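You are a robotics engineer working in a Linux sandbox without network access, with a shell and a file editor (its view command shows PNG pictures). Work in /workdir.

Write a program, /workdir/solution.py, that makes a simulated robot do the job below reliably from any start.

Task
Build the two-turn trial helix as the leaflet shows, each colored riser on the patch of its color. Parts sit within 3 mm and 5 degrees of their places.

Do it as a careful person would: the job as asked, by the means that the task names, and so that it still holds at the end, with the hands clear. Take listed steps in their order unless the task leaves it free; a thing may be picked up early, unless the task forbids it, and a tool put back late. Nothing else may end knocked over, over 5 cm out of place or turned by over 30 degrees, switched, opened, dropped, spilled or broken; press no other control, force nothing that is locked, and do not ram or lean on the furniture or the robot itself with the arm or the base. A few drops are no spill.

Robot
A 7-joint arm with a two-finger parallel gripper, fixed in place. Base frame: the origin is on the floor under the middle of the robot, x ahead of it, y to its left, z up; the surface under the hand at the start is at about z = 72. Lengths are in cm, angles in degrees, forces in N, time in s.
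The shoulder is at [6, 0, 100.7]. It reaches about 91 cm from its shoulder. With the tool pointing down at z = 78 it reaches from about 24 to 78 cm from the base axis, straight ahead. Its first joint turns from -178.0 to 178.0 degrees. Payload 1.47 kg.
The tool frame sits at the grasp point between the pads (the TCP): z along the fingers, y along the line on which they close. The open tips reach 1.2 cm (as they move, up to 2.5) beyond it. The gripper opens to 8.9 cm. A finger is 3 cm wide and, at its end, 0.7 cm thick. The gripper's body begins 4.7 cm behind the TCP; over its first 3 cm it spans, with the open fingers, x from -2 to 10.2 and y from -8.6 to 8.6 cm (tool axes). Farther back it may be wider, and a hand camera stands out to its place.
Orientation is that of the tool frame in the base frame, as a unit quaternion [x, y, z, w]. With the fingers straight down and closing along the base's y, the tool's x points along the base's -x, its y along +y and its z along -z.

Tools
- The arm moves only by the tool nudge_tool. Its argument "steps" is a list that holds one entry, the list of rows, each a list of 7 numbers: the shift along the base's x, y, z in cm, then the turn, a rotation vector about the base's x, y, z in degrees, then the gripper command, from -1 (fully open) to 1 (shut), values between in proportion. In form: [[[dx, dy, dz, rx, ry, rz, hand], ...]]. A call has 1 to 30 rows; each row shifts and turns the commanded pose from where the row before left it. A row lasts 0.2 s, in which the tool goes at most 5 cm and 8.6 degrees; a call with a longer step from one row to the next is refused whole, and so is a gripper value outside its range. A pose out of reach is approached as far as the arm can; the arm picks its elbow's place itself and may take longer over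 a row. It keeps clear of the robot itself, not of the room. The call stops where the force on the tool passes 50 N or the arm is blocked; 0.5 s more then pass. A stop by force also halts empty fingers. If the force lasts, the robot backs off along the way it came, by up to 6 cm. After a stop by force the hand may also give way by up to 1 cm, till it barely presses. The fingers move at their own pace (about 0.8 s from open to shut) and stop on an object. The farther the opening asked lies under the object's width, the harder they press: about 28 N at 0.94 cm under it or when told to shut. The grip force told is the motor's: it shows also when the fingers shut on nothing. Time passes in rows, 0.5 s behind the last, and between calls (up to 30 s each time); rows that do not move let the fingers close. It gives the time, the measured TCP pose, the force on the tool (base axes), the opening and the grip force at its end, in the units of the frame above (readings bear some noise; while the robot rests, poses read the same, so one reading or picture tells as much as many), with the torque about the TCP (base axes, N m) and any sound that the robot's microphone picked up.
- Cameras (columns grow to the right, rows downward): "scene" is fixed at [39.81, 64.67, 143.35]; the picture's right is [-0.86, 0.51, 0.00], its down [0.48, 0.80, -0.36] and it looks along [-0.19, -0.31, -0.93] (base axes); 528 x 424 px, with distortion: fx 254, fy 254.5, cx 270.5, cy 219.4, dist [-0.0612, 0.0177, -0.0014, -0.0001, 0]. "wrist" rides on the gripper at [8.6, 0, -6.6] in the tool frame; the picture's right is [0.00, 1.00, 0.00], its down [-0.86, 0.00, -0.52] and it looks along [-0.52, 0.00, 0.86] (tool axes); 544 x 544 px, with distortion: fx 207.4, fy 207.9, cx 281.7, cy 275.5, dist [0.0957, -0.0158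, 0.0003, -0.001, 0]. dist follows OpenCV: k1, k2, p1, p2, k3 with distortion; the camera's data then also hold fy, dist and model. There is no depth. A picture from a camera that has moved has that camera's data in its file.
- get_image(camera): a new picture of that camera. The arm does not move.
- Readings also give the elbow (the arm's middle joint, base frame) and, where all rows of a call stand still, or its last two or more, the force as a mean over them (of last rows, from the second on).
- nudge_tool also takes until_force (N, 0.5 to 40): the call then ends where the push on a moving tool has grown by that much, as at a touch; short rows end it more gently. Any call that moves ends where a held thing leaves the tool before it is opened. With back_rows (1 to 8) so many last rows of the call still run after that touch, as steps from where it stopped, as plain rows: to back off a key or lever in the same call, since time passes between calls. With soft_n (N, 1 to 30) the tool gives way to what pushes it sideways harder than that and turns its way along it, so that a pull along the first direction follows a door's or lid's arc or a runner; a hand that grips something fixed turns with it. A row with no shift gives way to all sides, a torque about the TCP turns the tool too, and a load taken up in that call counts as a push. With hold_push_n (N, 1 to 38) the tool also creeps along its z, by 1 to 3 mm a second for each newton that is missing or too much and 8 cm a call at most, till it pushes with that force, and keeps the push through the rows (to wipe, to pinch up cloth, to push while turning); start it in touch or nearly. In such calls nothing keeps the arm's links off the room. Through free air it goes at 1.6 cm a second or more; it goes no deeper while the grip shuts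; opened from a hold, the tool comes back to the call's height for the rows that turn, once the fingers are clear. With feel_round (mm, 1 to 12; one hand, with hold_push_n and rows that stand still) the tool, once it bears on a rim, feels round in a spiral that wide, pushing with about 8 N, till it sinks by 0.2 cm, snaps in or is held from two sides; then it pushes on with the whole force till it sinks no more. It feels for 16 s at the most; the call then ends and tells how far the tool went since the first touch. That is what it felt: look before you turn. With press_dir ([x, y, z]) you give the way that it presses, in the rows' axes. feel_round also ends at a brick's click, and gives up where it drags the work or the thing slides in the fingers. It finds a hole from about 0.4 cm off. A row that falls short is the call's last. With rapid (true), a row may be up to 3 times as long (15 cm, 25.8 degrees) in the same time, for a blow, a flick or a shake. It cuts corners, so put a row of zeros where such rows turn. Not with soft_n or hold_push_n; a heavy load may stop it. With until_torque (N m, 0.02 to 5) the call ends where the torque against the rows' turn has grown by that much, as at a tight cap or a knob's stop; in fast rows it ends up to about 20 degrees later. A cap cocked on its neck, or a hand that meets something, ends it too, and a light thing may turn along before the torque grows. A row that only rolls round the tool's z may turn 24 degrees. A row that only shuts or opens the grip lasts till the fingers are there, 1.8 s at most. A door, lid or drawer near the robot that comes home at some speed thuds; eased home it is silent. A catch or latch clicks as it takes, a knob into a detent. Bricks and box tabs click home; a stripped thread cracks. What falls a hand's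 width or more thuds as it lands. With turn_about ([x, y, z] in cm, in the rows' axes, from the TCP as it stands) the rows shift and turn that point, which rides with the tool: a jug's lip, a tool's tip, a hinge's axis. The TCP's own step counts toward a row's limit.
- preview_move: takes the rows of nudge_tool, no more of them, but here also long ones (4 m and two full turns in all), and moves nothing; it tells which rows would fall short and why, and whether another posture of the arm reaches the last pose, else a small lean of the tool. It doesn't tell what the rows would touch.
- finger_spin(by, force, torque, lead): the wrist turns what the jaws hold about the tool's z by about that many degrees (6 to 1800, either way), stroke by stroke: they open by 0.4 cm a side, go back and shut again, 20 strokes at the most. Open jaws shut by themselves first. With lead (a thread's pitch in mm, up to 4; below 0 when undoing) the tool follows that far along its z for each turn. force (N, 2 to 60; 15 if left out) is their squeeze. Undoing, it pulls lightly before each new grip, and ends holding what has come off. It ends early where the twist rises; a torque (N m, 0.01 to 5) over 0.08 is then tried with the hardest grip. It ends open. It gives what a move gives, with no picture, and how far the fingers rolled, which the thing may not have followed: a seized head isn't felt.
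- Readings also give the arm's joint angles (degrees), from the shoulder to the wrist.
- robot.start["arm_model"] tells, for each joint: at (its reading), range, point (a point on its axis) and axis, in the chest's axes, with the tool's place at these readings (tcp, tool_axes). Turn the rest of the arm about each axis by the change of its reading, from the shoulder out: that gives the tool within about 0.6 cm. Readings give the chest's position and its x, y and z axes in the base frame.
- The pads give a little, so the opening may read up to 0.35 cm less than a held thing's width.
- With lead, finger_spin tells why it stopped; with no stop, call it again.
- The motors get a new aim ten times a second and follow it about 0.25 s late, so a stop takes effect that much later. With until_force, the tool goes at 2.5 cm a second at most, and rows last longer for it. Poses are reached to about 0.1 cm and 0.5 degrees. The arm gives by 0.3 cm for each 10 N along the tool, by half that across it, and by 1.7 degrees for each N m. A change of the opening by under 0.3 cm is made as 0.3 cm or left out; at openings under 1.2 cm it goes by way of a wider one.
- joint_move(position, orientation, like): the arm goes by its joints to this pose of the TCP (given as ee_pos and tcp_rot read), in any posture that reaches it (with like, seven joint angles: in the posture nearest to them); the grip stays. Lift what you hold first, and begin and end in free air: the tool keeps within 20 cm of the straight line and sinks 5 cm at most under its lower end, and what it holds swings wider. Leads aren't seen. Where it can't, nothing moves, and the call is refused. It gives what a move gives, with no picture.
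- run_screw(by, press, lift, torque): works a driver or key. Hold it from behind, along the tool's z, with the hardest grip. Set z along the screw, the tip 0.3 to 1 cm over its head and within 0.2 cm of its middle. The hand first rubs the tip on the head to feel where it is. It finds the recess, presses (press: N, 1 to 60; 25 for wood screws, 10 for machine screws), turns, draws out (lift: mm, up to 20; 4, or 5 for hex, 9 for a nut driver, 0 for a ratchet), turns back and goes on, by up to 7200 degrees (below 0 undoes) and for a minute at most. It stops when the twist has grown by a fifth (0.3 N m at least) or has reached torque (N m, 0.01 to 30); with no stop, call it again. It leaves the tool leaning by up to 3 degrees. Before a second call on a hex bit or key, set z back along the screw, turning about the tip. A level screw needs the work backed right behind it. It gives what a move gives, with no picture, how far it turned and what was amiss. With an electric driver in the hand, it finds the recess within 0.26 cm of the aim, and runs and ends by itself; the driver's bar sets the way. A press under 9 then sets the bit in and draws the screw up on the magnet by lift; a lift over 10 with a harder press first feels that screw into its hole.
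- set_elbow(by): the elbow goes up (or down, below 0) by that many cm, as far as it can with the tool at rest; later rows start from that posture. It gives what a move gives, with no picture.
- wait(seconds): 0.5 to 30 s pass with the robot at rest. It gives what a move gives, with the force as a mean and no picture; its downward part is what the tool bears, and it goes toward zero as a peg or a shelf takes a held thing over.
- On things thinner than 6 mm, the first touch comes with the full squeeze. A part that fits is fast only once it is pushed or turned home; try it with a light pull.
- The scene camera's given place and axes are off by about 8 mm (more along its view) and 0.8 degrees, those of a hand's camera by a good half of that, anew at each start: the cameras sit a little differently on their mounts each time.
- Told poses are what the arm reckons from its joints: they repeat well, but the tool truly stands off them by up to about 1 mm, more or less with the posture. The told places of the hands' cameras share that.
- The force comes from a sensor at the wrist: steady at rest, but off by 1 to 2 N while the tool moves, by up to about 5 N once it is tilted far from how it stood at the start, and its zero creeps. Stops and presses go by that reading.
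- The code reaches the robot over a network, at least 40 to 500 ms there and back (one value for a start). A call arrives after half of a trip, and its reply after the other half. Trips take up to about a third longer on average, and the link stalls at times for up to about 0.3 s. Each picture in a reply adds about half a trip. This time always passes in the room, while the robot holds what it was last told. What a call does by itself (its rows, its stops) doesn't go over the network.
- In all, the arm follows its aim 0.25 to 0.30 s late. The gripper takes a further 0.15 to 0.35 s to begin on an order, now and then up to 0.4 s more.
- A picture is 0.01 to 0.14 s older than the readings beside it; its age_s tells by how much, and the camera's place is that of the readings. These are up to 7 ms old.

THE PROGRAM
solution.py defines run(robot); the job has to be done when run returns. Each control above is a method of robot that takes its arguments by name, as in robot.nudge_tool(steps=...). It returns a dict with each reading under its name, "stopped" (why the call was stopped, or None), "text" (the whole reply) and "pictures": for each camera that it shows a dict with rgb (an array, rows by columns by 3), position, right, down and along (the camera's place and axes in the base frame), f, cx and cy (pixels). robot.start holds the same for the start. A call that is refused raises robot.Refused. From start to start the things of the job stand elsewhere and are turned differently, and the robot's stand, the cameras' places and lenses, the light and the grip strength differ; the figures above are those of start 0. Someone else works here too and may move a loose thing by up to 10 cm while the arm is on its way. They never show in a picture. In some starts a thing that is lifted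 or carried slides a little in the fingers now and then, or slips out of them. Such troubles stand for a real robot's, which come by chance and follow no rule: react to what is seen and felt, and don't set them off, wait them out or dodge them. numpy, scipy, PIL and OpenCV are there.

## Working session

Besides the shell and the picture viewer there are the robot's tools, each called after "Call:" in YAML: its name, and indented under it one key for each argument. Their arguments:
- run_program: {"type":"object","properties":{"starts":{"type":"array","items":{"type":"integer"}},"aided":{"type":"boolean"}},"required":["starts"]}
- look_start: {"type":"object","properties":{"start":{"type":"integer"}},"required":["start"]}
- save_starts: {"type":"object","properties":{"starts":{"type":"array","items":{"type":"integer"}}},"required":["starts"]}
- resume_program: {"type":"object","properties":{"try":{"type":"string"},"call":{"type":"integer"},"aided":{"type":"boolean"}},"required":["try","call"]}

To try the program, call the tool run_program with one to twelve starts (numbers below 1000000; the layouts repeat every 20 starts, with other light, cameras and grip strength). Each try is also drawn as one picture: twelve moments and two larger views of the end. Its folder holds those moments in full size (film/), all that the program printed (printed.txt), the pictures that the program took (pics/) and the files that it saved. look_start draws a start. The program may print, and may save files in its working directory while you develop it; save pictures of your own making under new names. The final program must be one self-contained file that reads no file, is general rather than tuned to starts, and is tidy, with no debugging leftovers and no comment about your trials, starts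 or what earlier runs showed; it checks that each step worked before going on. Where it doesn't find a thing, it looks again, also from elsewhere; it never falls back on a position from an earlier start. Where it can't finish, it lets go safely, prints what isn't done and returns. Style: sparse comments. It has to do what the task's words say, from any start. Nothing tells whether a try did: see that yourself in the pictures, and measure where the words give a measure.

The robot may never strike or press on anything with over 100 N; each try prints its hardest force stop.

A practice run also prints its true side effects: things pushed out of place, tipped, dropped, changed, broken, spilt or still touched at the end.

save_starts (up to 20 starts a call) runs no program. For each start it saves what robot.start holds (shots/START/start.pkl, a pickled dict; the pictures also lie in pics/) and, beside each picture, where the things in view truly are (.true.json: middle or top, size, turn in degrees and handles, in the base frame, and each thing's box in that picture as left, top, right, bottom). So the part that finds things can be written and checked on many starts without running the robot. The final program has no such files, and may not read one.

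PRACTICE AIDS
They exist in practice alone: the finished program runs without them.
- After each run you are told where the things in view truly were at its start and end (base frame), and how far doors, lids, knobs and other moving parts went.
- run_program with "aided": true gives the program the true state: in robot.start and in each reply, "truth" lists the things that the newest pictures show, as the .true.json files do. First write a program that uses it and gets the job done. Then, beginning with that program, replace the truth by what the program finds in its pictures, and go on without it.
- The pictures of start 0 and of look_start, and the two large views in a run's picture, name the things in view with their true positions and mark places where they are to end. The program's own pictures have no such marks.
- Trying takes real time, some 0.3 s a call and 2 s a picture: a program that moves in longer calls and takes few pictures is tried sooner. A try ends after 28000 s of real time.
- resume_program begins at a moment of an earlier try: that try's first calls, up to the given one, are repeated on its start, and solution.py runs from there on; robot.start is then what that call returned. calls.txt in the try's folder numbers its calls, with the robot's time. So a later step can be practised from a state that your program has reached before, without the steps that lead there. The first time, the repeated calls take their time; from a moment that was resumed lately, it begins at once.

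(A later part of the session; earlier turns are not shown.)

View /workdir/v/a.png

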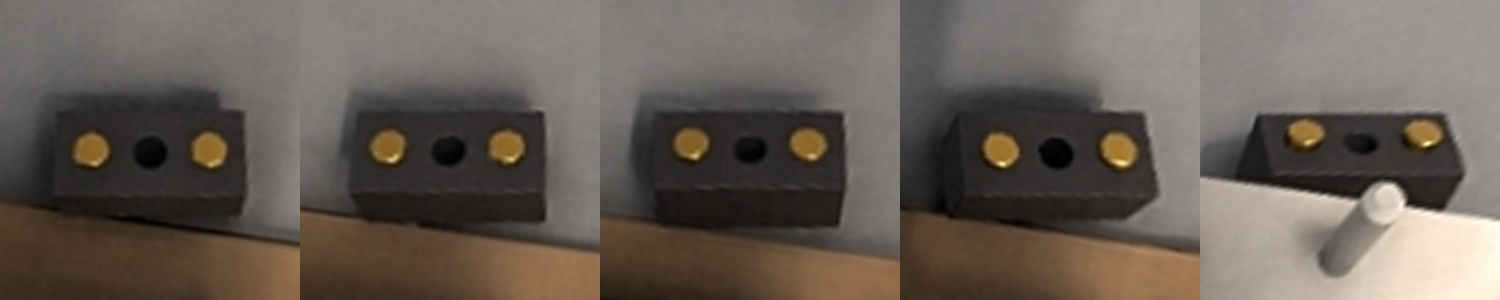

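Call:
run_program:
  starts: [0,1,2,3,4,5,6,7,8,9]
  aided: true

```text
start 0: the program ran to its end; ended at 42 s after 27 calls; force stops 0; side effects: none; picture: runs/004_start0/film.png
truly, at the start (base frame, cm): helix baseboard middle [42.8, 31.0, 72.8], turned -45.0 degrees; red riser middle [34.7, 39.1, 74.3], turned 45.0 degrees; yellow riser middle [34.7, 22.9, 74.8], turned -45.0 degrees; green riser middle [51.4, 39.4, 75.4], turned -45.0 degrees; blue riser middle [50.9, 22.8, 75.9], turned 45.0 degrees; arch riser middle [6.0, 48.1, 75.5], turned 50.0 degrees; arch riser middle [12.5, 42.6, 75.5], turned 50.0 degrees; arch riser middle [48.7, 5.0, 75.5], turned 39.0 degrees; arch riser middle [55.9, 0.7, 75.5], turned 45.0 degrees; arch riser middle [60.8, -9.6, 75.2], turned -166.0 degrees; roadbed arc middle [17.9, 48.9, 74.2], turned -40.0 degrees; roadbed arc middle [61.7, 6.6, 74.2], turned -45.0 degrees; roadbed arc middle [21.8, 53.5, 74.2], turned -40.0 degrees; roadbed arc middle [66.0, 10.9, 74.2], turned -45.0 degrees; roadbed arc middle [25.8, 58.2, 74.2], turned -40.0 degrees; roadbed arc middle [70.3, 15.2, 74.2], turned -45.0 degrees
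truly, at the end (base frame, cm): helix baseboard middle [42.8, 31.0, 72.8], turned -45.0 degrees; red riser middle [34.7, 39.1, 74.3], turned 45.0 degrees; yellow riser middle [34.7, 22.9, 74.8], turned -45.0 degrees; green riser middle [51.4, 39.4, 75.4], turned -45.0 degrees; blue riser middle [50.9, 22.8, 75.9], turned 45.0 degrees; arch riser middle [6.0, 48.1, 75.5], turned 50.0 degrees; arch riser middle [12.5, 42.6, 75.5], turned 50.0 degrees; arch riser middle [48.7, 5.0, 75.5], turned 39.0 degrees; arch riser middle [55.9, 0.7, 75.5], turned 45.0 degrees; arch riser middle [60.8, -9.6, 75.2], turned -166.0 degrees; roadbed arc middle [17.9, 48.9, 74.2], turned -40.0 degrees; roadbed arc middle [61.7, 6.6, 74.2], turned -45.0 degrees; roadbed arc middle [21.8, 53.5, 74.2], turned -40.0 degrees; roadbed arc middle [66.0, 10.9, 74.2], turned -45.0 degrees; roadbed arc middle [25.8, 58.2, 74.2], turned -40.0 degrees; roadbed arc middle [70.3, 15.2, 74.2], turned -45.0 degrees

start 1: the program ran to its end; ended at 37 s after 26 calls; force stops 0; side effects: none; picture: runs/004_start1/film.png
truly, at the start (base frame, cm): helix baseboard middle [38.6, 33.8, 72.8], turned -42.0 degrees; red riser middle [30.0, 41.5, 74.3], turned 48.0 degrees; yellow riser middle [30.9, 25.2, 74.8], turned -42.0 degrees; green riser middle [46.6, 42.7, 75.4], turned -42.0 degrees; blue riser middle [47.2, 26.1, 75.9], turned 48.0 degrees; arch riser middle [3.7, 48.7, 75.2], turned -133.0 degrees; arch riser middle [9.9, 46.7, 75.5], turned 45.0 degrees; arch riser middle [45.5, 10.4, 75.5], turned 42.0 degrees; arch riser middle [51.2, 4.1, 75.5], turned 42.0 degrees; arch riser middle [56.9, -2.2, 75.5], turned 42.0 degrees; roadbed arc middle [15.7, 52.5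, 74.2], turned -45.0 degrees; roadbed arc middle [57.3, 9.6, 74.2], turned -48.0 degrees; roadbed arc middle [20.1, 56.9, 74.2], turned -45.0 degrees; roadbed arc middle [61.9, 13.7, 74.2], turned -48.0 degrees; roadbed arc middle [24.4, 61.2, 74.2], turned -45.0 degrees; roadbed arc middle [66.4, 17.8, 74.2], turned -48.0 degrees
truly, at the end (base frame, cm): helix baseboard middle [38.6, 33.8, 72.8], turned -42.0 degrees; red riser middle [30.0, 41.5, 74.3], turned 48.0 degrees; yellow riser middle [30.9, 25.2, 74.8], turned -42.0 degrees; green riser middle [46.6, 42.7, 75.4], turned -42.0 degrees; blue riser middle [47.2, 26.1, 75.9], turned 48.0 degrees; arch riser middle [3.7, 48.7, 75.2], turned -133.0 degrees; arch riser middle [9.9, 46.7, 75.5], turned 45.0 degrees; arch riser middle [45.5, 10.4, 75.5], turned 42.0 degrees; arch riser middle [51.2, 4.1, 75.5], turned 42.0 degrees; arch riser middle [56.9, -2.2, 75.5], turned 42.0 degrees; roadbed arc middle [15.7, 52.5, 74.2], turned -45.0 degrees; roadbed arc middle [57.3, 9.6, 74.2], turned -48.0 degrees; roadbed arc middle [20.1, 56.9, 74.2], turned -45.0 degrees; roadbed arc middle [61.9, 13.7, 74.2], turned -48.0 degrees; roadbed arc middle [24.4, 61.2, 74.2], turned -45.0 degrees; roadbed arc middle [66.4, 17.8, 74.2], turned -48.0 degrees

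start 2: the program ran to its end; ended at 34 s after 26 calls; force stops 0; side effects: none; picture: runs/004_start2/film.png
truly, at the start (base frame, cm): helix baseboard middle [43.9, 30.3, 72.8], turned -44.0 degrees; red riser middle [35.6, 38.3, 74.3], turned 46.0 degrees; yellow riser middle [36.0, 22.0, 74.8], turned -44.0 degrees; green riser middle [52.2, 39.0, 75.4], turned -44.0 degrees; blue riser middle [52.2, 22.4, 75.9], turned 46.0 degrees; arch riser middle [2.9, 55.0, 75.2], turned 22.0 degrees; arch riser middle [9.7, 42.5, 75.2], turned -121.0 degrees; arch riser middle [49.8, 6.7, 75.5], turned 45.0 degrees; arch riser middle [57.9, -2.2, 75.5], turned -148.0 degrees; arch riser middle [63.9, -8.5, 75.2], turned -8.0 degrees; roadbed arc middle [19.3, 49.0, 74.2], turned -45.0 degrees; roadbed arc middle [61.7, 6.6, 74.2], turned -45.0 degrees; roadbed arc middle [23.6, 53.3, 74.2], turned -45.0 degrees; roadbed arc middle [66.0, 10.9, 74.2], turned -45.0 degrees; roadbed arc middle [27.9, 57.6, 74.2], turned -45.0 degrees; roadbed arc middle [70.3, 15.2, 74.2], turned -45.0 degrees
truly, at the end (base frame, cm): helix baseboard middle [43.9, 30.3, 72.8], turned -44.0 degrees; red riser middle [35.6, 38.3, 74.3], turned 46.0 degrees; yellow riser middle [36.0, 22.0, 74.8], turned -44.0 degrees; green riser middle [52.2, 39.0, 75.4], turned -44.0 degrees; blue riser middle [52.2, 22.4, 75.9], turned 46.0 degrees; arch riser middle [2.9, 55.0, 75.2], turned 22.0 degrees; arch riser middle [9.7, 42.5, 75.2], turned -121.0 degrees; arch riser middle [49.8, 6.7, 75.5], turned 45.0 degrees; arch riser middle [57.9, -2.2, 75.5], turned -148.0 degrees; arch riser middle [63.9, -8.5, 75.2], turned -8.0 degrees; roadbed arc middle [19.3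, 49.0, 74.2], turned -45.0 degrees; roadbed arc middle [61.7, 6.6, 74.2], turned -45.0 degrees; roadbed arc middle [23.6, 53.3, 74.2], turned -45.0 degrees; roadbed arc middle [66.0, 10.9, 74.2], turned -45.0 degrees; roadbed arc middle [27.9, 57.6, 74.2], turned -45.0 degrees; roadbed arc middle [70.3, 15.2, 74.2], turned -45.0 degrees

start 3: the program ran to its end; ended at 37 s after 27 calls; force stops 0; side effects: none; picture: runs/004_start3/film.png
truly, at the start (base frame, cm): helix baseboard middle [43.1, 37.5, 72.8], turned -45.0 degrees; red riser middle [35.0, 45.6, 74.3], turned 45.0 degrees; yellow riser middle [35.0, 29.4, 74.8], turned -45.0 degrees; green riser middle [51.6, 46.0, 75.4], turned -45.0 degrees; blue riser middle [51.3, 29.4, 75.9], turned 45.0 degrees; arch riser middle [2.2, 56.9, 75.2], turned -53.0 degrees; arch riser middle [14.5, 46.1, 75.5], turned -165.0 degrees; arch riser middle [50.6, 12.1, 75.5], turned 47.0 degrees; arch riser middle [55.3, 2.4, 75.2], turned -125.0 degrees; arch riser middle [63.0, 0.5, 75.5], turned 47.0 degrees; roadbed arc middle [19.5, 56.6, 74.2], turned -48.0 degrees; roadbed arc middle [62.5, 12.4, 74.2], turned -43.0 degrees; roadbed arc middle [24.0, 60.7, 74.2], turned -48.0 degrees; roadbed arc middle [66.6, 16.8, 74.2], turned -43.0 degrees; roadbed arc middle [28.5, 64.8, 74.2], turned -48.0 degrees; roadbed arc middle [70.8, 21.3, 74.2], turned -43.0 degrees
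truly, at the end (base frame, cm): helix baseboard middle [43.1, 37.5, 72.8], turned -45.0 degrees; red riser middle [35.0, 45.6, 74.3], turned 45.0 degrees; yellow riser middle [35.0, 29.4, 74.8], turned -45.0 degrees; green riser middle [51.6, 46.0, 75.4], turned -45.0 degrees; blue riser middle [51.3, 29.4, 75.9], turned 45.0 degrees; arch riser middle [2.2, 56.9, 75.2], turned -53.0 degrees; arch riser middle [14.5, 46.1, 75.5], turned -165.0 degrees; arch riser middle [50.6, 12.1, 75.5], turned 47.0 degrees; arch riser middle [63.0, 0.5, 75.5], turned 47.0 degrees; roadbed arc middle [19.5, 56.6, 74.2], turned -48.0 degrees; roadbed arc middle [62.5, 12.4, 74.2], turned -43.0 degrees; roadbed arc middle [24.0, 60.7, 74.2], turned -48.0 degrees; roadbed arc middle [66.6, 16.8, 74.2], turned -43.0 degrees; roadbed arc middle [28.5, 64.8, 74.2], turned -48.0 degrees; roadbed arc middle [70.8, 21.3, 74.2], turned -43.0 degrees; roadbed arc middle [33.0, 68.9, 74.2], turned -48.0 degrees

start 4: the program ran to its end; ended at 35 s after 27 calls; force stops 0; side effects: none; picture: runs/004_start4/film.png
truly, at the start (base frame, cm): helix baseboard middle [49.2, 23.1, 72.8], turned -44.0 degrees; red riser middle [40.8, 31.0, 74.3], turned 46.0 degrees; yellow riser middle [41.2, 14.8, 74.8], turned -44.0 degrees; green riser middle [57.4, 31.8, 75.4], turned -44.0 degrees; blue riser middle [57.5, 15.2, 75.9], turned 46.0 degrees; arch riser middle [13.6, 41.2, 75.5], turned 45.0 degrees; arch riser middle [19.6, 35.1, 75.5], turned 45.0 degrees; arch riser middle [56.9, -0.3, 75.5], turned 45.0 degrees; arch riser middle [61.6, -6.6, 75.5], turned -67.0 degrees; arch riser middle [67.0, -14.9, 75.2], turned -142.0 degrees; roadbed arc middle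 [25.5, 41.0, 74.2], turned -45.0 degrees; roadbed arc middle [68.8, -0.5, 74.2], turned -45.0 degrees; roadbed arc middle [29.8, 45.2, 74.2], turned -45.0 degrees; roadbed arc middle [73.1, 3.8, 74.2], turned -45.0 degrees; roadbed arc middle [34.2, 49.5, 74.2], turned -45.0 degrees; roadbed arc middle [77.4, 8.2, 74.2], turned -45.0 degrees
truly, at the end (base frame, cm): helix baseboard middle [49.2, 23.1, 72.8], turned -44.0 degrees; red riser middle [40.8, 31.0, 74.3], turned 46.0 degrees; yellow riser middle [41.2, 14.8, 74.8], turned -44.0 degrees; green riser middle [57.4, 31.8, 75.4], turned -44.0 degrees; blue riser middle [57.5, 15.2, 75.9], turned 46.0 degrees; arch riser middle [13.6, 41.2, 75.5], turned 45.0 degrees; arch riser middle [19.6, 35.1, 75.5], turned 45.0 degrees; arch riser middle [56.9, -0.3, 75.5], turned 45.0 degrees; arch riser middle [61.6, -6.6, 75.5], turned -67.0 degrees; arch riser middle [67.0, -14.9, 75.2], turned -142.0 degrees; roadbed arc middle [25.5, 41.0, 74.2], turned -45.0 degrees; roadbed arc middle [68.8, -0.5, 74.2], turned -45.0 degrees; roadbed arc middle [29.8, 45.2, 74.2], turned -45.0 degrees; roadbed arc middle [73.1, 3.8, 74.2], turned -45.0 degrees; roadbed arc middle [34.2, 49.5, 74.2], turned -45.0 degrees; roadbed arc middle [77.4, 8.2, 74.2], turned -45.0 degrees

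start 5: the program ran to its end; ended at 32 s after 27 calls; force stops 0; side effects: none; picture: runs/004_start5/film.png
truly, at the start (base frame, cm): helix baseboard middle [38.9, 33.5, 72.8], turned -43.0 degrees; red riser middle [30.4, 41.3, 74.3], turned 47.0 degrees; yellow riser middle [31.1, 25.1, 74.8], turned -43.0 degrees; green riser middle [47.0, 42.4, 75.4], turned -43.0 degrees; blue riser middle [47.3, 25.8, 75.9], turned 47.0 degrees; arch riser middle [9.9, 68.3, 74.9], turned -137.0 degrees; arch riser middle [5.6, 52.9, 75.5], turned -45.0 degrees; arch riser middle [44.6, 8.9, 75.5], turned -59.0 degrees; arch riser middle [52.0, 1.0, 75.5], turned 7.0 degrees; arch riser middle [57.9, -5.8, 75.2], turned 54.0 degrees; roadbed arc middle [15.7, 52.5, 74.2], turned -45.0 degrees; roadbed arc middle [58.2, 10.1, 74.2], turned -45.0 degrees; roadbed arc middle [20.1, 56.9, 74.2], turned -45.0 degrees; roadbed arc middle [62.5, 14.4, 74.2], turned -45.0 degrees; roadbed arc middle [24.4, 61.2, 74.2], turned -45.0 degrees; roadbed arc middle [66.8, 18.8, 74.2], turned -45.0 degrees
truly, at the end (base frame, cm): helix baseboard middle [38.9, 33.5, 72.8], turned -43.0 degrees; red riser middle [30.4, 41.3, 74.3], turned 47.0 degrees; yellow riser middle [31.1, 25.1, 74.8], turned -43.0 degrees; green riser middle [47.0, 42.4, 75.4], turned -43.0 degrees; blue riser middle [47.3, 25.8, 75.9], turned 47.0 degrees; arch riser middle [9.9, 68.3, 74.9], turned -137.0 degrees; arch riser middle [5.6, 52.9, 75.5], turned -45.0 degrees; arch riser middle [44.6, 8.9, 75.5], turned -59.0 degrees; arch riser middle [52.0, 1.0, 75.5], turned 7.0 degrees; arch riser middle [57.9, -5.8, 75.2], turned 54.0 degrees; roadbed arc middle [15.7, 52.5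, 74.2], turned -45.0 degrees; roadbed arc middle [58.2, 10.1, 74.2], turned -45.0 degrees; roadbed arc middle [20.1, 56.9, 74.2], turned -45.0 degrees; roadbed arc middle [62.5, 14.4, 74.2], turned -45.0 degrees; roadbed arc middle [24.4, 61.2, 74.2], turned -45.0 degrees; roadbed arc middle [66.8, 18.8, 74.2], turned -45.0 degrees

start 6: the program ran to its end; ended at 39 s after 27 calls; force stops 0; side effects: none; picture: runs/004_start6/film.png
truly, at the start (base frame, cm): helix baseboard middle [50.3, 23.3, 72.8], turned -44.0 degrees; red riser middle [42.1, 31.4, 74.3], turned 46.0 degrees; yellow riser middle [42.3, 15.1, 74.8], turned -44.0 degrees; green riser middle [58.7, 31.9, 75.4], turned -44.0 degrees; blue riser middle [58.5, 15.3, 75.9], turned 46.0 degrees; arch riser middle [12.9, 42.2, 75.5], turned 48.0 degrees; arch riser middle [20.5, 36.1, 75.5], turned 45.0 degrees; arch riser middle [56.6, -2.3, 75.5], turned 142.0 degrees; arch riser middle [62.3, -7.2, 75.5], turned 44.0 degrees; arch riser middle [68.2, -13.3, 75.5], turned 44.0 degrees; roadbed arc middle [26.4, 41.9, 74.2], turned -45.0 degrees; roadbed arc middle [68.3, -1.5, 74.2], turned -46.0 degrees; roadbed arc middle [30.7, 46.3, 74.2], turned -45.0 degrees; roadbed arc middle [72.6, 2.8, 74.2], turned -46.0 degrees; roadbed arc middle [35.0, 50.6, 74.2], turned -45.0 degrees; roadbed arc middle [77.0, 7.0, 74.2], turned -46.0 degrees
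truly, at the end (base frame, cm): helix baseboard middle [50.3, 23.3, 72.8], turned -44.0 degrees; red riser middle [42.1, 31.4, 74.3], turned 46.0 degrees; yellow riser middle [42.3, 15.1, 74.8], turned -44.0 degrees; green riser middle [58.7, 31.9, 75.4], turned -44.0 degrees; blue riser middle [58.5, 15.3, 75.9], turned 46.0 degrees; arch riser middle [12.9, 42.2, 75.5], turned 48.0 degrees; arch riser middle [20.5, 36.1, 75.5], turned 45.0 degrees; arch riser middle [56.6, -2.3, 75.5], turned 142.0 degrees; arch riser middle [62.3, -7.2, 75.5], turned 44.0 degrees; roadbed arc middle [26.4, 41.9, 74.2], turned -45.0 degrees; roadbed arc middle [68.3, -1.5, 74.2], turned -46.0 degrees; roadbed arc middle [30.7, 46.3, 74.2], turned -45.0 degrees; roadbed arc middle [72.6, 2.8, 74.2], turned -46.0 degrees; roadbed arc middle [35.0, 50.6, 74.2], turned -45.0 degrees; roadbed arc middle [77.0, 7.0, 74.2], turned -46.0 degrees; roadbed arc middle [39.3, 54.9, 74.2], turned -45.0 degrees

start 7: the program ran to its end; ended at 40 s after 27 calls; force stops 0; side effects: none; picture: runs/004_start7/film.png
truly, at the start (base frame, cm): helix baseboard middle [47.8, 33.9, 72.8], turned -47.0 degrees; red riser middle [39.9, 42.2, 74.3], turned 43.0 degrees; yellow riser middle [39.4, 26.0, 74.8], turned -47.0 degrees; green riser middle [56.5, 42.1, 75.4], turned -47.0 degrees; blue riser middle [55.6, 25.5, 75.9], turned 43.0 degrees; arch riser middle [9.9, 64.2, 75.2], turned -17.0 degrees; arch riser middle [5.2, 54.1, 75.2], turned -23.0 degrees; arch riser middle [53.4, 10.3, 75.5], turned 45.0 degrees; arch riser middle [57.1, 2.7, 75.5], turned -61.0 degrees; arch riser middle [66.0, -2.3, 75.5], turned 108.0 degrees; roadbed arc middle [21.4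, 53.4, 74.2], turned -45.0 degrees; roadbed arc middle [65.3, 10.1, 74.2], turned -45.0 degrees; roadbed arc middle [25.7, 57.7, 74.2], turned -45.0 degrees; roadbed arc middle [69.6, 14.4, 74.2], turned -45.0 degrees; roadbed arc middle [30.0, 62.1, 74.2], turned -45.0 degrees; roadbed arc middle [73.9, 18.8, 74.2], turned -45.0 degrees
truly, at the end (base frame, cm): helix baseboard middle [47.8, 33.9, 72.8], turned -47.0 degrees; red riser middle [39.9, 42.2, 74.3], turned 43.0 degrees; yellow riser middle [39.4, 26.0, 74.8], turned -47.0 degrees; green riser middle [56.5, 42.1, 75.4], turned -47.0 degrees; blue riser middle [55.6, 25.5, 75.9], turned 43.0 degrees; arch riser middle [9.9, 64.2, 75.2], turned -17.0 degrees; arch riser middle [5.2, 54.1, 75.2], turned -23.0 degrees; arch riser middle [53.4, 10.3, 75.5], turned 45.0 degrees; arch riser middle [57.1, 2.7, 75.5], turned -61.0 degrees; arch riser middle [66.0, -2.3, 75.5], turned 108.0 degrees; roadbed arc middle [21.4, 53.4, 74.2], turned -45.0 degrees; roadbed arc middle [65.3, 10.1, 74.2], turned -45.0 degrees; roadbed arc middle [25.7, 57.7, 74.2], turned -45.0 degrees; roadbed arc middle [69.6, 14.4, 74.2], turned -45.0 degrees; roadbed arc middle [30.0, 62.1, 74.2], turned -45.0 degrees; roadbed arc middle [73.9, 18.8, 74.2], turned -45.0 degrees

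start 8: the program ran to its end; ended at 33 s after 27 calls; force stops 0; side effects: none; picture: runs/004_start8/film.png
truly, at the start (base frame, cm): helix baseboard middle [51.1, 29.6, 72.8], turned -134.0 degrees; red riser middle [59.0, 37.9, 74.3], turned -44.0 degrees; yellow riser middle [42.7, 37.5, 74.8], turned -134.0 degrees; green riser middle [59.7, 21.3, 75.4], turned -134.0 degrees; blue riser middle [43.1, 21.2, 75.9], turned -44.0 degrees; arch riser middle [10.5, 44.4, 75.5], turned 46.0 degrees; arch riser middle [16.6, 38.5, 75.5], turned 46.0 degrees; arch riser middle [51.6, 1.1, 75.5], turned -48.0 degrees; arch riser middle [59.4, -2.8, 75.5], turned 45.0 degrees; arch riser middle [65.4, -8.8, 75.5], turned 45.0 degrees; roadbed arc middle [22.4, 44.4, 74.2], turned -44.0 degrees; roadbed arc middle [65.3, 3.0, 74.2], turned -45.0 degrees; roadbed arc middle [26.7, 48.8, 74.2], turned -44.0 degrees; roadbed arc middle [69.6, 7.4, 74.2], turned -45.0 degrees; roadbed arc middle [31.0, 53.1, 74.2], turned -44.0 degrees; roadbed arc middle [73.9, 11.7, 74.2], turned -45.0 degrees
truly, at the end (base frame, cm): helix baseboard middle [51.1, 29.6, 72.8], turned -134.0 degrees; red riser middle [59.0, 37.9, 74.3], turned -44.0 degrees; yellow riser middle [42.7, 37.5, 74.8], turned -134.0 degrees; green riser middle [59.7, 21.3, 75.4], turned -134.0 degrees; blue riser middle [43.1, 21.2, 75.9], turned -44.0 degrees; arch riser middle [10.5, 44.4, 75.5], turned 46.0 degrees; arch riser middle [16.6, 38.5, 75.5], turned 46.0 degrees; arch riser middle [51.6, 1.1, 75.5], turned -48.0 degrees; arch riser middle [59.4, -2.8, 75.5], turned 45.0 degrees; arch riser middle [65.4, -8.8, 75.5], turned 45.0 degrees; roadbed arc middle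 [22.4, 44.4, 74.2], turned -44.0 degrees; roadbed arc middle [65.3, 3.0, 74.2], turned -45.0 degrees; roadbed arc middle [26.7, 48.8, 74.2], turned -44.0 degrees; roadbed arc middle [69.6, 7.4, 74.2], turned -45.0 degrees; roadbed arc middle [31.0, 53.1, 74.2], turned -44.0 degrees; roadbed arc middle [73.9, 11.7, 74.2], turned -45.0 degrees

start 9: the program ran to its end; ended at 35 s after 27 calls; force stops 0; side effects: none; picture: runs/004_start9/film.png
truly, at the start (base frame, cm): helix baseboard middle [48.0, 33.5, 72.8], turned 47.0 degrees; red riser middle [40.1, 25.1, 74.3], turned 137.0 degrees; yellow riser middle [56.3, 25.6, 74.8], turned 47.0 degrees; green riser middle [39.3, 41.7, 75.4], turned 47.0 degrees; blue riser middle [55.9, 41.8, 75.9], turned 137.0 degrees; arch riser middle [10.7, 56.7, 75.2], turned -13.0 degrees; arch riser middle [19.9, 46.4, 75.2], turned -117.0 degrees; arch riser middle [58.1, 12.3, 75.5], turned 42.0 degrees; arch riser middle [62.4, 6.9, 75.5], turned -120.0 degrees; arch riser middle [69.6, -0.2, 75.5], turned 42.0 degrees; roadbed arc middle [28.6, 55.9, 74.2], turned -46.0 degrees; roadbed arc middle [70.0, 11.6, 74.2], turned -48.0 degrees; roadbed arc middle [33.0, 60.1, 74.2], turned -46.0 degrees; roadbed arc middle [74.5, 15.8, 74.2], turned -48.0 degrees; roadbed arc middle [37.4, 64.3, 74.2], turned -46.0 degrees; roadbed arc middle [79.0, 19.9, 74.2], turned -48.0 degrees
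truly, at the end (base frame, cm): helix baseboard middle [48.0, 33.5, 72.8], turned 47.0 degrees; red riser middle [40.1, 25.1, 74.3], turned 137.0 degrees; yellow riser middle [56.3, 25.6, 74.8], turned 47.0 degrees; green riser middle [39.3, 41.7, 75.4], turned 47.0 degrees; blue riser middle [55.9, 41.8, 75.9], turned 137.0 degrees; arch riser middle [10.7, 56.7, 75.2], turned -13.0 degrees; arch riser middle [19.9, 46.4, 75.2], turned -117.0 degrees; arch riser middle [58.1, 12.3, 75.5], turned 42.0 degrees; arch riser middle [69.6, -0.2, 75.5], turned 42.0 degrees; roadbed arc middle [28.6, 55.9, 74.2], turned -46.0 degrees; roadbed arc middle [70.0, 11.6, 74.2], turned -48.0 degrees; roadbed arc middle [33.0, 60.1, 74.2], turned -46.0 degrees; roadbed arc middle [74.5, 15.8, 74.2], turned -48.0 degrees; roadbed arc middle [37.4, 64.3, 74.2], turned -46.0 degrees; roadbed arc middle [79.0, 19.9, 74.2], turned -48.0 degrees; roadbed arc middle [41.8, 68.6, 74.2], turned -46.0 degrees
```

Call:
run_program:
  starts: [10,11,12,13,14,15,16,17,18,19]
  aided: true

```text
start 10: the program ran to its end; ended at 41 s after 27 calls; force stops 0; side effects: none; picture: runs/005_start10/film.png
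truly, at the start (base frame, cm): helix baseboard middle [51.0, 29.9, 72.8], turned -45.0 degrees; red riser middle [42.9, 38.0, 74.3], turned 45.0 degrees; yellow riser middle [42.8, 21.8, 74.8], turned -45.0 degrees; green riser middle [59.5, 38.3, 75.4], turned -45.0 degrees; blue riser middle [59.1, 21.7, 75.9], turned 45.0 degrees; arch riser middle [24.6, 33.0, 75.5], turned -47.0 degrees; arch riser middle [20.2, 42.1, 75.5], turned 43.0 degrees; arch riser middle [56.9, 6.7, 75.5], turned 45.0 degrees; arch riser middle [62.9, 0.7, 75.5], turned 45.0 degrees; arch riser middle [66.3, -8.1, 75.2], turned 72.0 degrees; roadbed arc middle [26.2, 47.7, 74.2], turned -47.0 degrees; roadbed arc middle [68.8, 6.6, 74.2], turned -45.0 degrees; roadbed arc middle [30.7, 51.9, 74.2], turned -47.0 degrees; roadbed arc middle [73.1, 10.9, 74.2], turned -45.0 degrees; roadbed arc middle [35.2, 56.0, 74.2], turned -47.0 degrees; roadbed arc middle [77.4, 15.2, 74.2], turned -45.0 degrees
truly, at the end (base frame, cm): helix baseboard middle [51.0, 29.9, 72.8], turned -45.0 degrees; red riser middle [42.9, 38.0, 74.3], turned 45.0 degrees; yellow riser middle [42.8, 21.8, 74.8], turned -45.0 degrees; green riser middle [59.5, 38.3, 75.4], turned -45.0 degrees; blue riser middle [59.1, 21.7, 75.9], turned 45.0 degrees; arch riser middle [24.6, 33.0, 75.5], turned -47.0 degrees; arch riser middle [20.2, 42.1, 75.5], turned 43.0 degrees; arch riser middle [56.9, 6.7, 75.5], turned 45.0 degrees; roadbed arc middle [26.2, 47.7, 74.2], turned -47.0 degrees; roadbed arc middle [68.8, 6.6, 74.2], turned -45.0 degrees; roadbed arc middle [30.7, 51.9, 74.2], turned -47.0 degrees; roadbed arc middle [73.1, 10.9, 74.2], turned -45.0 degrees; roadbed arc middle [35.2, 56.0, 74.2],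 turned -47.0 degrees; roadbed arc middle [77.4, 15.2, 74.2], turned -45.0 degrees; roadbed arc middle [39.6, 60.2, 74.2], turned -47.0 degrees; roadbed arc middle [81.7, 19.5, 74.2], turned -45.0 degrees

start 11: the program ran to its end; ended at 36 s after 27 calls; force stops 0; side effects: none; picture: runs/005_start11/film.png
truly, at the start (base frame, cm): helix baseboard middle [46.7, 34.0, 72.8], turned -45.0 degrees; red riser middle [38.5, 42.1, 74.3], turned 45.0 degrees; yellow riser middle [38.5, 25.8, 74.8], turned -45.0 degrees; green riser middle [55.1, 42.4, 75.4], turned -45.0 degrees; blue riser middle [54.8, 25.8, 75.9], turned 45.0 degrees; arch riser middle [11.2, 62.8, 75.2], turned 21.0 degrees; arch riser middle [11.5, 46.4, 75.5], turned 92.0 degrees; arch riser middle [53.4, 10.3, 75.5], turned 45.0 degrees; arch riser middle [59.4, 4.3, 75.5], turned 45.0 degrees; arch riser middle [62.2, -3.7, 75.5], turned -24.0 degrees; roadbed arc middle [21.6, 51.6, 74.2], turned -46.0 degrees; roadbed arc middle [65.3, 10.1, 74.2], turned -45.0 degrees; roadbed arc middle [25.9, 55.9, 74.2], turned -46.0 degrees; roadbed arc middle [69.6, 14.4, 74.2], turned -45.0 degrees; roadbed arc middle [30.3, 60.1, 74.2], turned -46.0 degrees; roadbed arc middle [73.9, 18.8, 74.2], turned -45.0 degrees
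truly, at the end (base frame, cm): helix baseboard middle [46.7, 34.0, 72.8], turned -45.0 degrees; red riser middle [38.5, 42.1, 74.3], turned 45.0 degrees; yellow riser middle [38.5, 25.8, 74.8], turned -45.0 degrees; green riser middle [55.1, 42.4, 75.4], turned -45.0 degrees; blue riser middle [54.8, 25.8, 75.9], turned 45.0 degrees; arch riser middle [11.2, 62.8, 75.2], turned 21.0 degrees; arch riser middle [11.5, 46.4, 75.5], turned 92.0 degrees; arch riser middle [53.4, 10.3, 75.5], turned 45.0 degrees; arch riser middle [59.4, 4.3, 75.5], turned 45.0 degrees; arch riser middle [62.2, -3.7, 75.5], turned -24.0 degrees; roadbed arc middle [21.6, 51.6, 74.2], turned -46.0 degrees; roadbed arc middle [65.3, 10.1, 74.2], turned -45.0 degrees; roadbed arc middle [25.9, 55.9, 74.2], turned -46.0 degrees; roadbed arc middle [69.6, 14.4, 74.2], turned -45.0 degrees; roadbed arc middle [30.3, 60.1, 74.2], turned -46.0 degrees; roadbed arc middle [73.9, 18.8, 74.2], turned -45.0 degrees

start 12: the program ran to its end; ended at 36 s after 27 calls; force stops 0; side effects: none; picture: runs/005_start12/film.png
truly, at the start (base frame, cm): helix baseboard middle [46.1, 26.2, 72.8], turned -42.0 degrees; red riser middle [37.5, 33.9, 74.3], turned 48.0 degrees; yellow riser middle [38.3, 17.6, 74.8], turned -42.0 degrees; green riser middle [54.1, 35.0, 75.4], turned -42.0 degrees; blue riser middle [54.6, 18.4, 75.9], turned 48.0 degrees; arch riser middle [10.5, 43.2, 75.5], turned 47.0 degrees; arch riser middle [14.7, 59.3, 75.2], turned 97.0 degrees; arch riser middle [53.4, 3.2, 75.5], turned 45.0 degrees; arch riser middle [57.8, -4.9, 75.5], turned 5.0 degrees; arch riser middle [65.4, -8.8, 75.5], turned 45.0 degrees; roadbed arc middle [23.3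, 45.4, 74.2], turned -43.0 degrees; roadbed arc middle [65.3, 3.1, 74.2], turned -45.0 degrees; roadbed arc middle [27.5, 49.8, 74.2], turned -43.0 degrees; roadbed arc middle [69.6, 7.4, 74.2], turned -45.0 degrees; roadbed arc middle [31.6, 54.3, 74.2], turned -43.0 degrees; roadbed arc middle [73.9, 11.7, 74.2], turned -45.0 degrees
truly, at the end (base frame, cm): helix baseboard middle [46.1, 26.2, 72.8], turned -42.0 degrees; red riser middle [37.5, 33.9, 74.3], turned 48.0 degrees; yellow riser middle [38.3, 17.6, 74.8], turned -42.0 degrees; green riser middle [54.1, 35.0, 75.4], turned -42.0 degrees; blue riser middle [54.6, 18.4, 75.9], turned 48.0 degrees; arch riser middle [10.5, 43.2, 75.5], turned 47.0 degrees; arch riser middle [14.7, 59.3, 75.2], turned 97.0 degrees; arch riser middle [53.4, 3.2, 75.5], turned 45.0 degrees; arch riser middle [57.8, -4.9, 75.5], turned 5.0 degrees; arch riser middle [65.4, -8.8, 75.5], turned 45.0 degrees; roadbed arc middle [23.3, 45.4, 74.2], turned -43.0 degrees; roadbed arc middle [65.3, 3.1, 74.2], turned -45.0 degrees; roadbed arc middle [27.5, 49.8, 74.2], turned -43.0 degrees; roadbed arc middle [69.6, 7.4, 74.2], turned -45.0 degrees; roadbed arc middle [31.6, 54.3, 74.2], turned -43.0 degrees; roadbed arc middle [73.9, 11.7, 74.2], turned -45.0 degrees

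start 13: the program ran to its end; ended at 34 s after 27 calls; force stops 0; side effects: none; picture: runs/005_start13/film.png
truly, at the start (base frame, cm): helix baseboard middle [42.2, 31.5, 72.8], turned -47.0 degrees; red riser middle [34.4, 39.9, 74.3], turned 43.0 degrees; yellow riser middle [33.7, 23.7, 74.8], turned -47.0 degrees; green riser middle [51.0, 39.6, 75.4], turned -47.0 degrees; blue riser middle [50.0, 23.0, 75.9], turned 43.0 degrees; arch riser middle [4.0, 48.7, 75.5], turned -108.0 degrees; arch riser middle [10.4, 44.9, 75.5], turned 46.0 degrees; arch riser middle [53.1, 1.2, 75.5], turned -122.0 degrees; arch riser middle [58.2, -2.1, 75.5], turned 52.0 degrees; arch riser middle [61.4, -9.5, 75.5], turned -26.0 degrees; roadbed arc middle [16.2, 50.9, 74.2], turned -44.0 degrees; roadbed arc middle [63.3, 4.4, 74.2], turned -38.0 degrees; roadbed arc middle [20.5, 55.3, 74.2], turned -44.0 degrees; roadbed arc middle [67.0, 9.2, 74.2], turned -38.0 degrees; roadbed arc middle [24.7, 59.6, 74.2], turned -44.0 degrees; roadbed arc middle [70.8, 14.1, 74.2], turned -38.0 degrees
truly, at the end (base frame, cm): helix baseboard middle [42.2, 31.5, 72.8], turned -47.0 degrees; red riser middle [34.4, 39.9, 74.3], turned 43.0 degrees; yellow riser middle [33.7, 23.7, 74.8], turned -47.0 degrees; green riser middle [51.0, 39.6, 75.4], turned -47.0 degrees; blue riser middle [50.0, 23.0, 75.9], turned 43.0 degrees; arch riser middle [4.0, 48.7, 75.5], turned -108.0 degrees; arch riser middle [10.4, 44.9, 75.5], turned 46.0 degrees; roadbed arc middle [16.2, 50.9, 74.2], turned -44.0 degrees; roadbed arc middle [20.5, 55.3, 74.2], turned -44.0 degrees; roadbed arc middle [67.0, 9.2, 74.2], turned -38.0 degrees; roadbed arc middle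 [24.7, 59.6, 74.2], turned -44.0 degrees; roadbed arc middle [70.8, 14.1, 74.2], turned -38.0 degrees; roadbed arc middle [28.0, 71.6, 74.0], turned 124.0 degrees; roadbed arc middle [74.5, 18.9, 74.2], turned -38.0 degrees; feeder terminal middle [14.8, 37.2, 73.5], turned -44.0 degrees; track bumper middle [19.7, 37.8, 73.4], turned -54.0 degrees

start 14: the program ran to its end; ended at 42 s after 27 calls; force stops 0; side effects: none; picture: runs/005_start14/film.png
truly, at the start (base frame, cm): helix baseboard middle [53.7, 32.3, 72.8], turned 44.0 degrees; red riser middle [45.3, 24.4, 74.3], turned 134.0 degrees; yellow riser middle [61.6, 24.0, 74.8], turned 44.0 degrees; green riser middle [45.4, 41.0, 75.4], turned 44.0 degrees; blue riser middle [62.0, 40.3, 75.9], turned 134.0 degrees; arch riser middle [7.1, 47.0, 75.5], turned 61.0 degrees; arch riser middle [17.0, 39.6, 75.5], turned 45.0 degrees; arch riser middle [53.4, 3.2, 75.5], turned 45.0 degrees; arch riser middle [56.8, -4.4, 75.2], turned 44.0 degrees; arch riser middle [64.7, -11.2, 75.5], turned -81.0 degrees; roadbed arc middle [22.8, 45.5, 74.2], turned -45.0 degrees; roadbed arc middle [65.3, 3.1, 74.2], turned -45.0 degrees; roadbed arc middle [27.1, 49.8, 74.2], turned -45.0 degrees; roadbed arc middle [69.6, 7.4, 74.2], turned -45.0 degrees; roadbed arc middle [31.4, 54.1, 74.2], turned -45.0 degrees; roadbed arc middle [73.9, 11.7, 74.2], turned -45.0 degrees
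truly, at the end (base frame, cm): helix baseboard middle [53.7, 32.3, 72.8], turned 44.0 degrees; red riser middle [45.3, 24.4, 74.3], turned 134.0 degrees; yellow riser middle [61.6, 24.0, 74.8], turned 44.0 degrees; green riser middle [45.4, 41.0, 75.4], turned 44.0 degrees; blue riser middle [62.0, 40.3, 75.9], turned 134.0 degrees; arch riser middle [7.1, 47.0, 75.5], turned 61.0 degrees; arch riser middle [17.0, 39.6, 75.5], turned 45.0 degrees; arch riser middle [53.4, 3.2, 75.5], turned 45.0 degrees; arch riser middle [56.8, -4.4, 75.2], turned 44.0 degrees; arch riser middle [64.7, -11.2, 75.5], turned -81.0 degrees; roadbed arc middle [22.8, 45.5, 74.2], turned -45.0 degrees; roadbed arc middle [65.3, 3.1, 74.2], turned -45.0 degrees; roadbed arc middle [27.1, 49.8, 74.2], turned -45.0 degrees; roadbed arc middle [69.6, 7.4, 74.2], turned -45.0 degrees; roadbed arc middle [31.4, 54.1, 74.2], turned -45.0 degrees; roadbed arc middle [73.9, 11.7, 74.2], turned -45.0 degrees

start 15: the program ran to its end; ended at 35 s after 27 calls; force stops 0; side effects: none; picture: runs/005_start15/film.png
truly, at the start (base frame, cm): helix baseboard middle [35.4, 37.3, 72.8], turned -43.0 degrees; red riser middle [26.9, 45.1, 74.3], turned 47.0 degrees; yellow riser middle [27.6, 28.8, 74.8], turned -43.0 degrees; green riser middle [43.5, 46.1, 75.4], turned -43.0 degrees; blue riser middle [43.8, 29.5, 75.9], turned 47.0 degrees; arch riser middle [-4.1, 56.6, 75.4], turned -93.0 degrees; arch riser middle [6.3, 50.2, 75.5], turned 45.0 degrees; arch riser middle [43.5, 11.7, 75.5], turned -115.0 degrees; arch riser middle [48.8, 7.8, 75.5], turned 45.0 degrees; arch riser middle [54.8, 1.8, 75.5], turned 45.0 degrees; roadbed arc middle [12.2,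 56.1, 74.2], turned -45.0 degrees; roadbed arc middle [54.7, 13.7, 74.2], turned -45.0 degrees; roadbed arc middle [16.5, 60.4, 74.2], turned -45.0 degrees; roadbed arc middle [59.0, 18.0, 74.2], turned -45.0 degrees; roadbed arc middle [20.8, 64.7, 74.2], turned -45.0 degrees; roadbed arc middle [63.3, 22.3, 74.2], turned -45.0 degrees
truly, at the end (base frame, cm): helix baseboard middle [35.4, 37.3, 72.8], turned -43.0 degrees; red riser middle [26.9, 45.1, 74.3], turned 47.0 degrees; yellow riser middle [27.6, 28.8, 74.8], turned -43.0 degrees; green riser middle [43.5, 46.1, 75.4], turned -43.0 degrees; blue riser middle [43.8, 29.5, 75.9], turned 47.0 degrees; arch riser middle [-4.1, 56.6, 75.4], turned -93.0 degrees; arch riser middle [6.3, 50.2, 75.5], turned 45.0 degrees; arch riser middle [43.5, 11.7, 75.5], turned -115.0 degrees; arch riser middle [48.8, 7.8, 75.5], turned 45.0 degrees; arch riser middle [54.8, 1.8, 75.5], turned 45.0 degrees; roadbed arc middle [12.2, 56.1, 74.2], turned -45.0 degrees; roadbed arc middle [54.7, 13.7, 74.2], turned -45.0 degrees; roadbed arc middle [16.5, 60.4, 74.2], turned -45.0 degrees; roadbed arc middle [59.0, 18.0, 74.2], turned -45.0 degrees; roadbed arc middle [20.8, 64.7, 74.2], turned -45.0 degrees; roadbed arc middle [63.3, 22.3, 74.2], turned -45.0 degrees

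start 16: the program ran to its end; ended at 32 s after 27 calls; force stops 0; side effects: none; picture: runs/005_start16/film.png
truly, at the start (base frame, cm): helix baseboard middle [50.2, 37.5, 72.8], turned -45.0 degrees; red riser middle [42.1, 45.6, 74.3], turned 45.0 degrees; yellow riser middle [42.1, 29.4, 74.8], turned -45.0 degrees; green riser middle [58.7, 46.0, 75.4], turned -45.0 degrees; blue riser middle [58.3, 29.4, 75.9], turned 45.0 degrees; arch riser middle [12.5, 60.0, 75.2], turned -93.0 degrees; arch riser middle [19.0, 48.9, 75.5], turned -100.0 degrees; arch riser middle [56.8, 13.6, 75.5], turned 44.0 degrees; arch riser middle [62.8, 7.5, 75.5], turned 44.0 degrees; arch riser middle [67.3, -1.0, 75.5], turned -68.0 degrees; roadbed arc middle [27.8, 57.0, 74.2], turned -45.0 degrees; roadbed arc middle [68.7, 13.3, 74.2], turned -46.0 degrees; roadbed arc middle [32.1, 61.3, 74.2], turned -45.0 degrees; roadbed arc middle [73.1, 17.6, 74.2], turned -46.0 degrees; roadbed arc middle [36.4, 65.6, 74.2], turned -45.0 degrees; roadbed arc middle [77.4, 21.8, 74.2], turned -46.0 degrees
truly, at the end (base frame, cm): helix baseboard middle [50.2, 37.5, 72.8], turned -45.0 degrees; red riser middle [42.1, 45.6, 74.3], turned 45.0 degrees; yellow riser middle [42.1, 29.4, 74.8], turned -45.0 degrees; green riser middle [58.7, 46.0, 75.4], turned -45.0 degrees; blue riser middle [58.3, 29.4, 75.9], turned 45.0 degrees; arch riser middle [12.5, 60.0, 75.2], turned -93.0 degrees; arch riser middle [19.0, 48.9, 75.5], turned -100.0 degrees; arch riser middle [56.8, 13.6, 75.5], turned 44.0 degrees; arch riser middle [62.8, 7.5, 75.5], turned 44.0 degrees; arch riser middle [67.3, -1.0, 75.5], turned -68.0 degrees; roadbed arc middle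 [27.8, 57.0, 74.2], turned -45.0 degrees; roadbed arc middle [68.7, 13.3, 74.2], turned -46.0 degrees; roadbed arc middle [32.1, 61.3, 74.2], turned -45.0 degrees; roadbed arc middle [73.1, 17.6, 74.2], turned -46.0 degrees; roadbed arc middle [36.4, 65.6, 74.2], turned -45.0 degrees; roadbed arc middle [77.4, 21.8, 74.2], turned -46.0 degrees

start 17: the program ran to its end; ended at 34 s after 27 calls; force stops 0; side effects: none; picture: runs/005_start17/film.png
truly, at the start (base frame, cm): helix baseboard middle [46.6, 33.5, 72.8], turned -52.0 degrees; red riser middle [39.5, 42.5, 74.3], turned 38.0 degrees; yellow riser middle [37.6, 26.4, 74.8], turned -52.0 degrees; green riser middle [56.0, 40.9, 75.4], turned -52.0 degrees; blue riser middle [53.7, 24.5, 75.9], turned 38.0 degrees; arch riser middle [8.6, 53.6, 75.5], turned 49.0 degrees; arch riser middle [15.1, 48.0, 75.5], turned 49.0 degrees; arch riser middle [52.4, 6.6, 75.5], turned 108.0 degrees; arch riser middle [59.9, 2.6, 75.5], turned 43.0 degrees; arch riser middle [65.6, -3.6, 75.5], turned 43.0 degrees; roadbed arc middle [20.5, 54.3, 74.2], turned -41.0 degrees; roadbed arc middle [65.9, 8.2, 74.2], turned -47.0 degrees; roadbed arc middle [24.4, 59.0, 74.2], turned -41.0 degrees; roadbed arc middle [70.4, 12.4, 74.2], turned -47.0 degrees; roadbed arc middle [28.4, 63.6, 74.2], turned -41.0 degrees; roadbed arc middle [74.9, 16.6, 74.2], turned -47.0 degrees
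truly, at the end (base frame, cm): helix baseboard middle [46.6, 33.5, 72.8], turned -52.0 degrees; red riser middle [39.5, 42.5, 74.3], turned 38.0 degrees; yellow riser middle [37.6, 26.4, 74.8], turned -52.0 degrees; green riser middle [56.0, 40.9, 75.4], turned -52.0 degrees; blue riser middle [53.7, 24.5, 75.9], turned 38.0 degrees; arch riser middle [8.6, 53.6, 75.5], turned 49.0 degrees; arch riser middle [15.1, 48.0, 75.5], turned 49.0 degrees; arch riser middle [52.4, 6.6, 75.5], turned 108.0 degrees; arch riser middle [59.9, 2.6, 75.5], turned 43.0 degrees; arch riser middle [65.6, -3.6, 75.5], turned 43.0 degrees; roadbed arc middle [20.5, 54.3, 74.2], turned -41.0 degrees; roadbed arc middle [65.9, 8.2, 74.2], turned -47.0 degrees; roadbed arc middle [24.4, 59.0, 74.2], turned -41.0 degrees; roadbed arc middle [70.4, 12.4, 74.2], turned -47.0 degrees; roadbed arc middle [28.4, 63.6, 74.2], turned -41.0 degrees; roadbed arc middle [74.9, 16.6, 74.2], turned -47.0 degrees

start 18: the program ran to its end; ended at 39 s after 26 calls; force stops 0; side effects: none; picture: runs/005_start18/film.png
truly, at the start (base frame, cm): helix baseboard middle [46.9, 26.3, 72.8], turned -43.0 degrees; red riser middle [38.5, 34.1, 74.3], turned 47.0 degrees; yellow riser middle [39.0, 17.9, 74.8], turned -43.0 degrees; green riser middle [55.0, 35.1, 75.4], turned -43.0 degrees; blue riser middle [55.3, 18.5, 75.9], turned 47.0 degrees; arch riser middle [6.1, 45.2, 75.2], turned 20.0 degrees; arch riser middle [15.2, 41.1, 75.5], turned 45.0 degrees; arch riser middle [53.4, 3.2, 75.5], turned 45.0 degrees; arch riser middle [58.1, -5.6, 75.5], turned 165.0 degrees; arch riser middle [65.8, -13.6, 75.2], turned 158.0 degrees; roadbed arc middle [21.1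, 46.9, 74.2], turned -45.0 degrees; roadbed arc middle [65.3, 3.1, 74.2], turned -45.0 degrees; roadbed arc middle [25.4, 51.2, 74.2], turned -45.0 degrees; roadbed arc middle [69.6, 7.4, 74.2], turned -45.0 degrees; roadbed arc middle [29.7, 55.5, 74.2], turned -45.0 degrees; roadbed arc middle [73.9, 11.7, 74.2], turned -45.0 degrees
truly, at the end (base frame, cm): helix baseboard middle [46.9, 26.3, 72.8], turned -43.0 degrees; red riser middle [38.5, 34.1, 74.3], turned 47.0 degrees; yellow riser middle [39.0, 17.9, 74.8], turned -43.0 degrees; green riser middle [55.0, 35.1, 75.4], turned -43.0 degrees; blue riser middle [55.3, 18.5, 75.9], turned 47.0 degrees; arch riser middle [6.1, 45.2, 75.2], turned 20.0 degrees; arch riser middle [15.2, 41.1, 75.5], turned 45.0 degrees; arch riser middle [53.4, 3.2, 75.5], turned 45.0 degrees; arch riser middle [58.1, -5.6, 75.5], turned 165.0 degrees; arch riser middle [65.8, -13.6, 75.2], turned 158.0 degrees; roadbed arc middle [21.1, 46.9, 74.2], turned -45.0 degrees; roadbed arc middle [65.3, 3.1, 74.2], turned -45.0 degrees; roadbed arc middle [25.4, 51.2, 74.2], turned -45.0 degrees; roadbed arc middle [69.6, 7.4, 74.2], turned -45.0 degrees; roadbed arc middle [29.7, 55.5, 74.2], turned -45.0 degrees; roadbed arc middle [73.9, 11.7, 74.2], turned -45.0 degrees

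start 19: the program ran to its end; ended at 39 s after 27 calls; force stops 0; side effects: none; picture: runs/005_start19/film.png
truly, at the start (base frame, cm): helix baseboard middle [36.7, 36.7, 72.8], turned -46.0 degrees; red riser middle [28.8, 45.1, 74.3], turned 44.0 degrees; yellow riser middle [28.4, 28.8, 74.8], turned -46.0 degrees; green riser middle [45.4, 45.0, 75.4], turned -46.0 degrees; blue riser middle [44.7, 28.4, 75.9], turned 44.0 degrees; arch riser middle [-3.9, 55.0, 75.2], turned 34.0 degrees; arch riser middle [6.4, 50.2, 75.5], turned 45.0 degrees; arch riser middle [41.2, 10.4, 75.2], turned -116.0 degrees; arch riser middle [48.8, 7.8, 75.5], turned 45.0 degrees; arch riser middle [54.8, 1.8, 75.5], turned 45.0 degrees; roadbed arc middle [12.2, 56.1, 74.2], turned -45.0 degrees; roadbed arc middle [54.7, 13.6, 74.2], turned -45.0 degrees; roadbed arc middle [16.5, 60.4, 74.2], turned -45.0 degrees; roadbed arc middle [59.0, 18.0, 74.2], turned -45.0 degrees; roadbed arc middle [20.9, 64.7, 74.2], turned -45.0 degrees; roadbed arc middle [63.3, 22.3, 74.2], turned -45.0 degrees
truly, at the end (base frame, cm): helix baseboard middle [36.7, 36.7, 72.8], turned -46.0 degrees; red riser middle [28.8, 45.1, 74.3], turned 44.0 degrees; yellow riser middle [28.4, 28.8, 74.8], turned -46.0 degrees; green riser middle [45.4, 45.0, 75.4], turned -46.0 degrees; blue riser middle [44.7, 28.4, 75.9], turned 44.0 degrees; arch riser middle [-3.9, 55.0, 75.2], turned 34.0 degrees; arch riser middle [6.4, 50.2, 75.5], turned 45.0 degrees; arch riser middle [41.2, 10.4, 75.2], turned -116.0 degrees; arch riser middle [48.8, 7.8, 75.5], turned 45.0 degrees; arch riser middle [54.8, 1.8, 75.5], turned 45.0 degrees; roadbed arc middle [12.2,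 56.1, 74.2], turned -45.0 degrees; roadbed arc middle [54.7, 13.6, 74.2], turned -45.0 degrees; roadbed arc middle [16.5, 60.4, 74.2], turned -45.0 degrees; roadbed arc middle [59.0, 18.0, 74.2], turned -45.0 degrees; roadbed arc middle [20.9, 64.7, 74.2], turned -45.0 degrees; roadbed arc middle [63.3, 22.3, 74.2], turned -45.0 degrees
```

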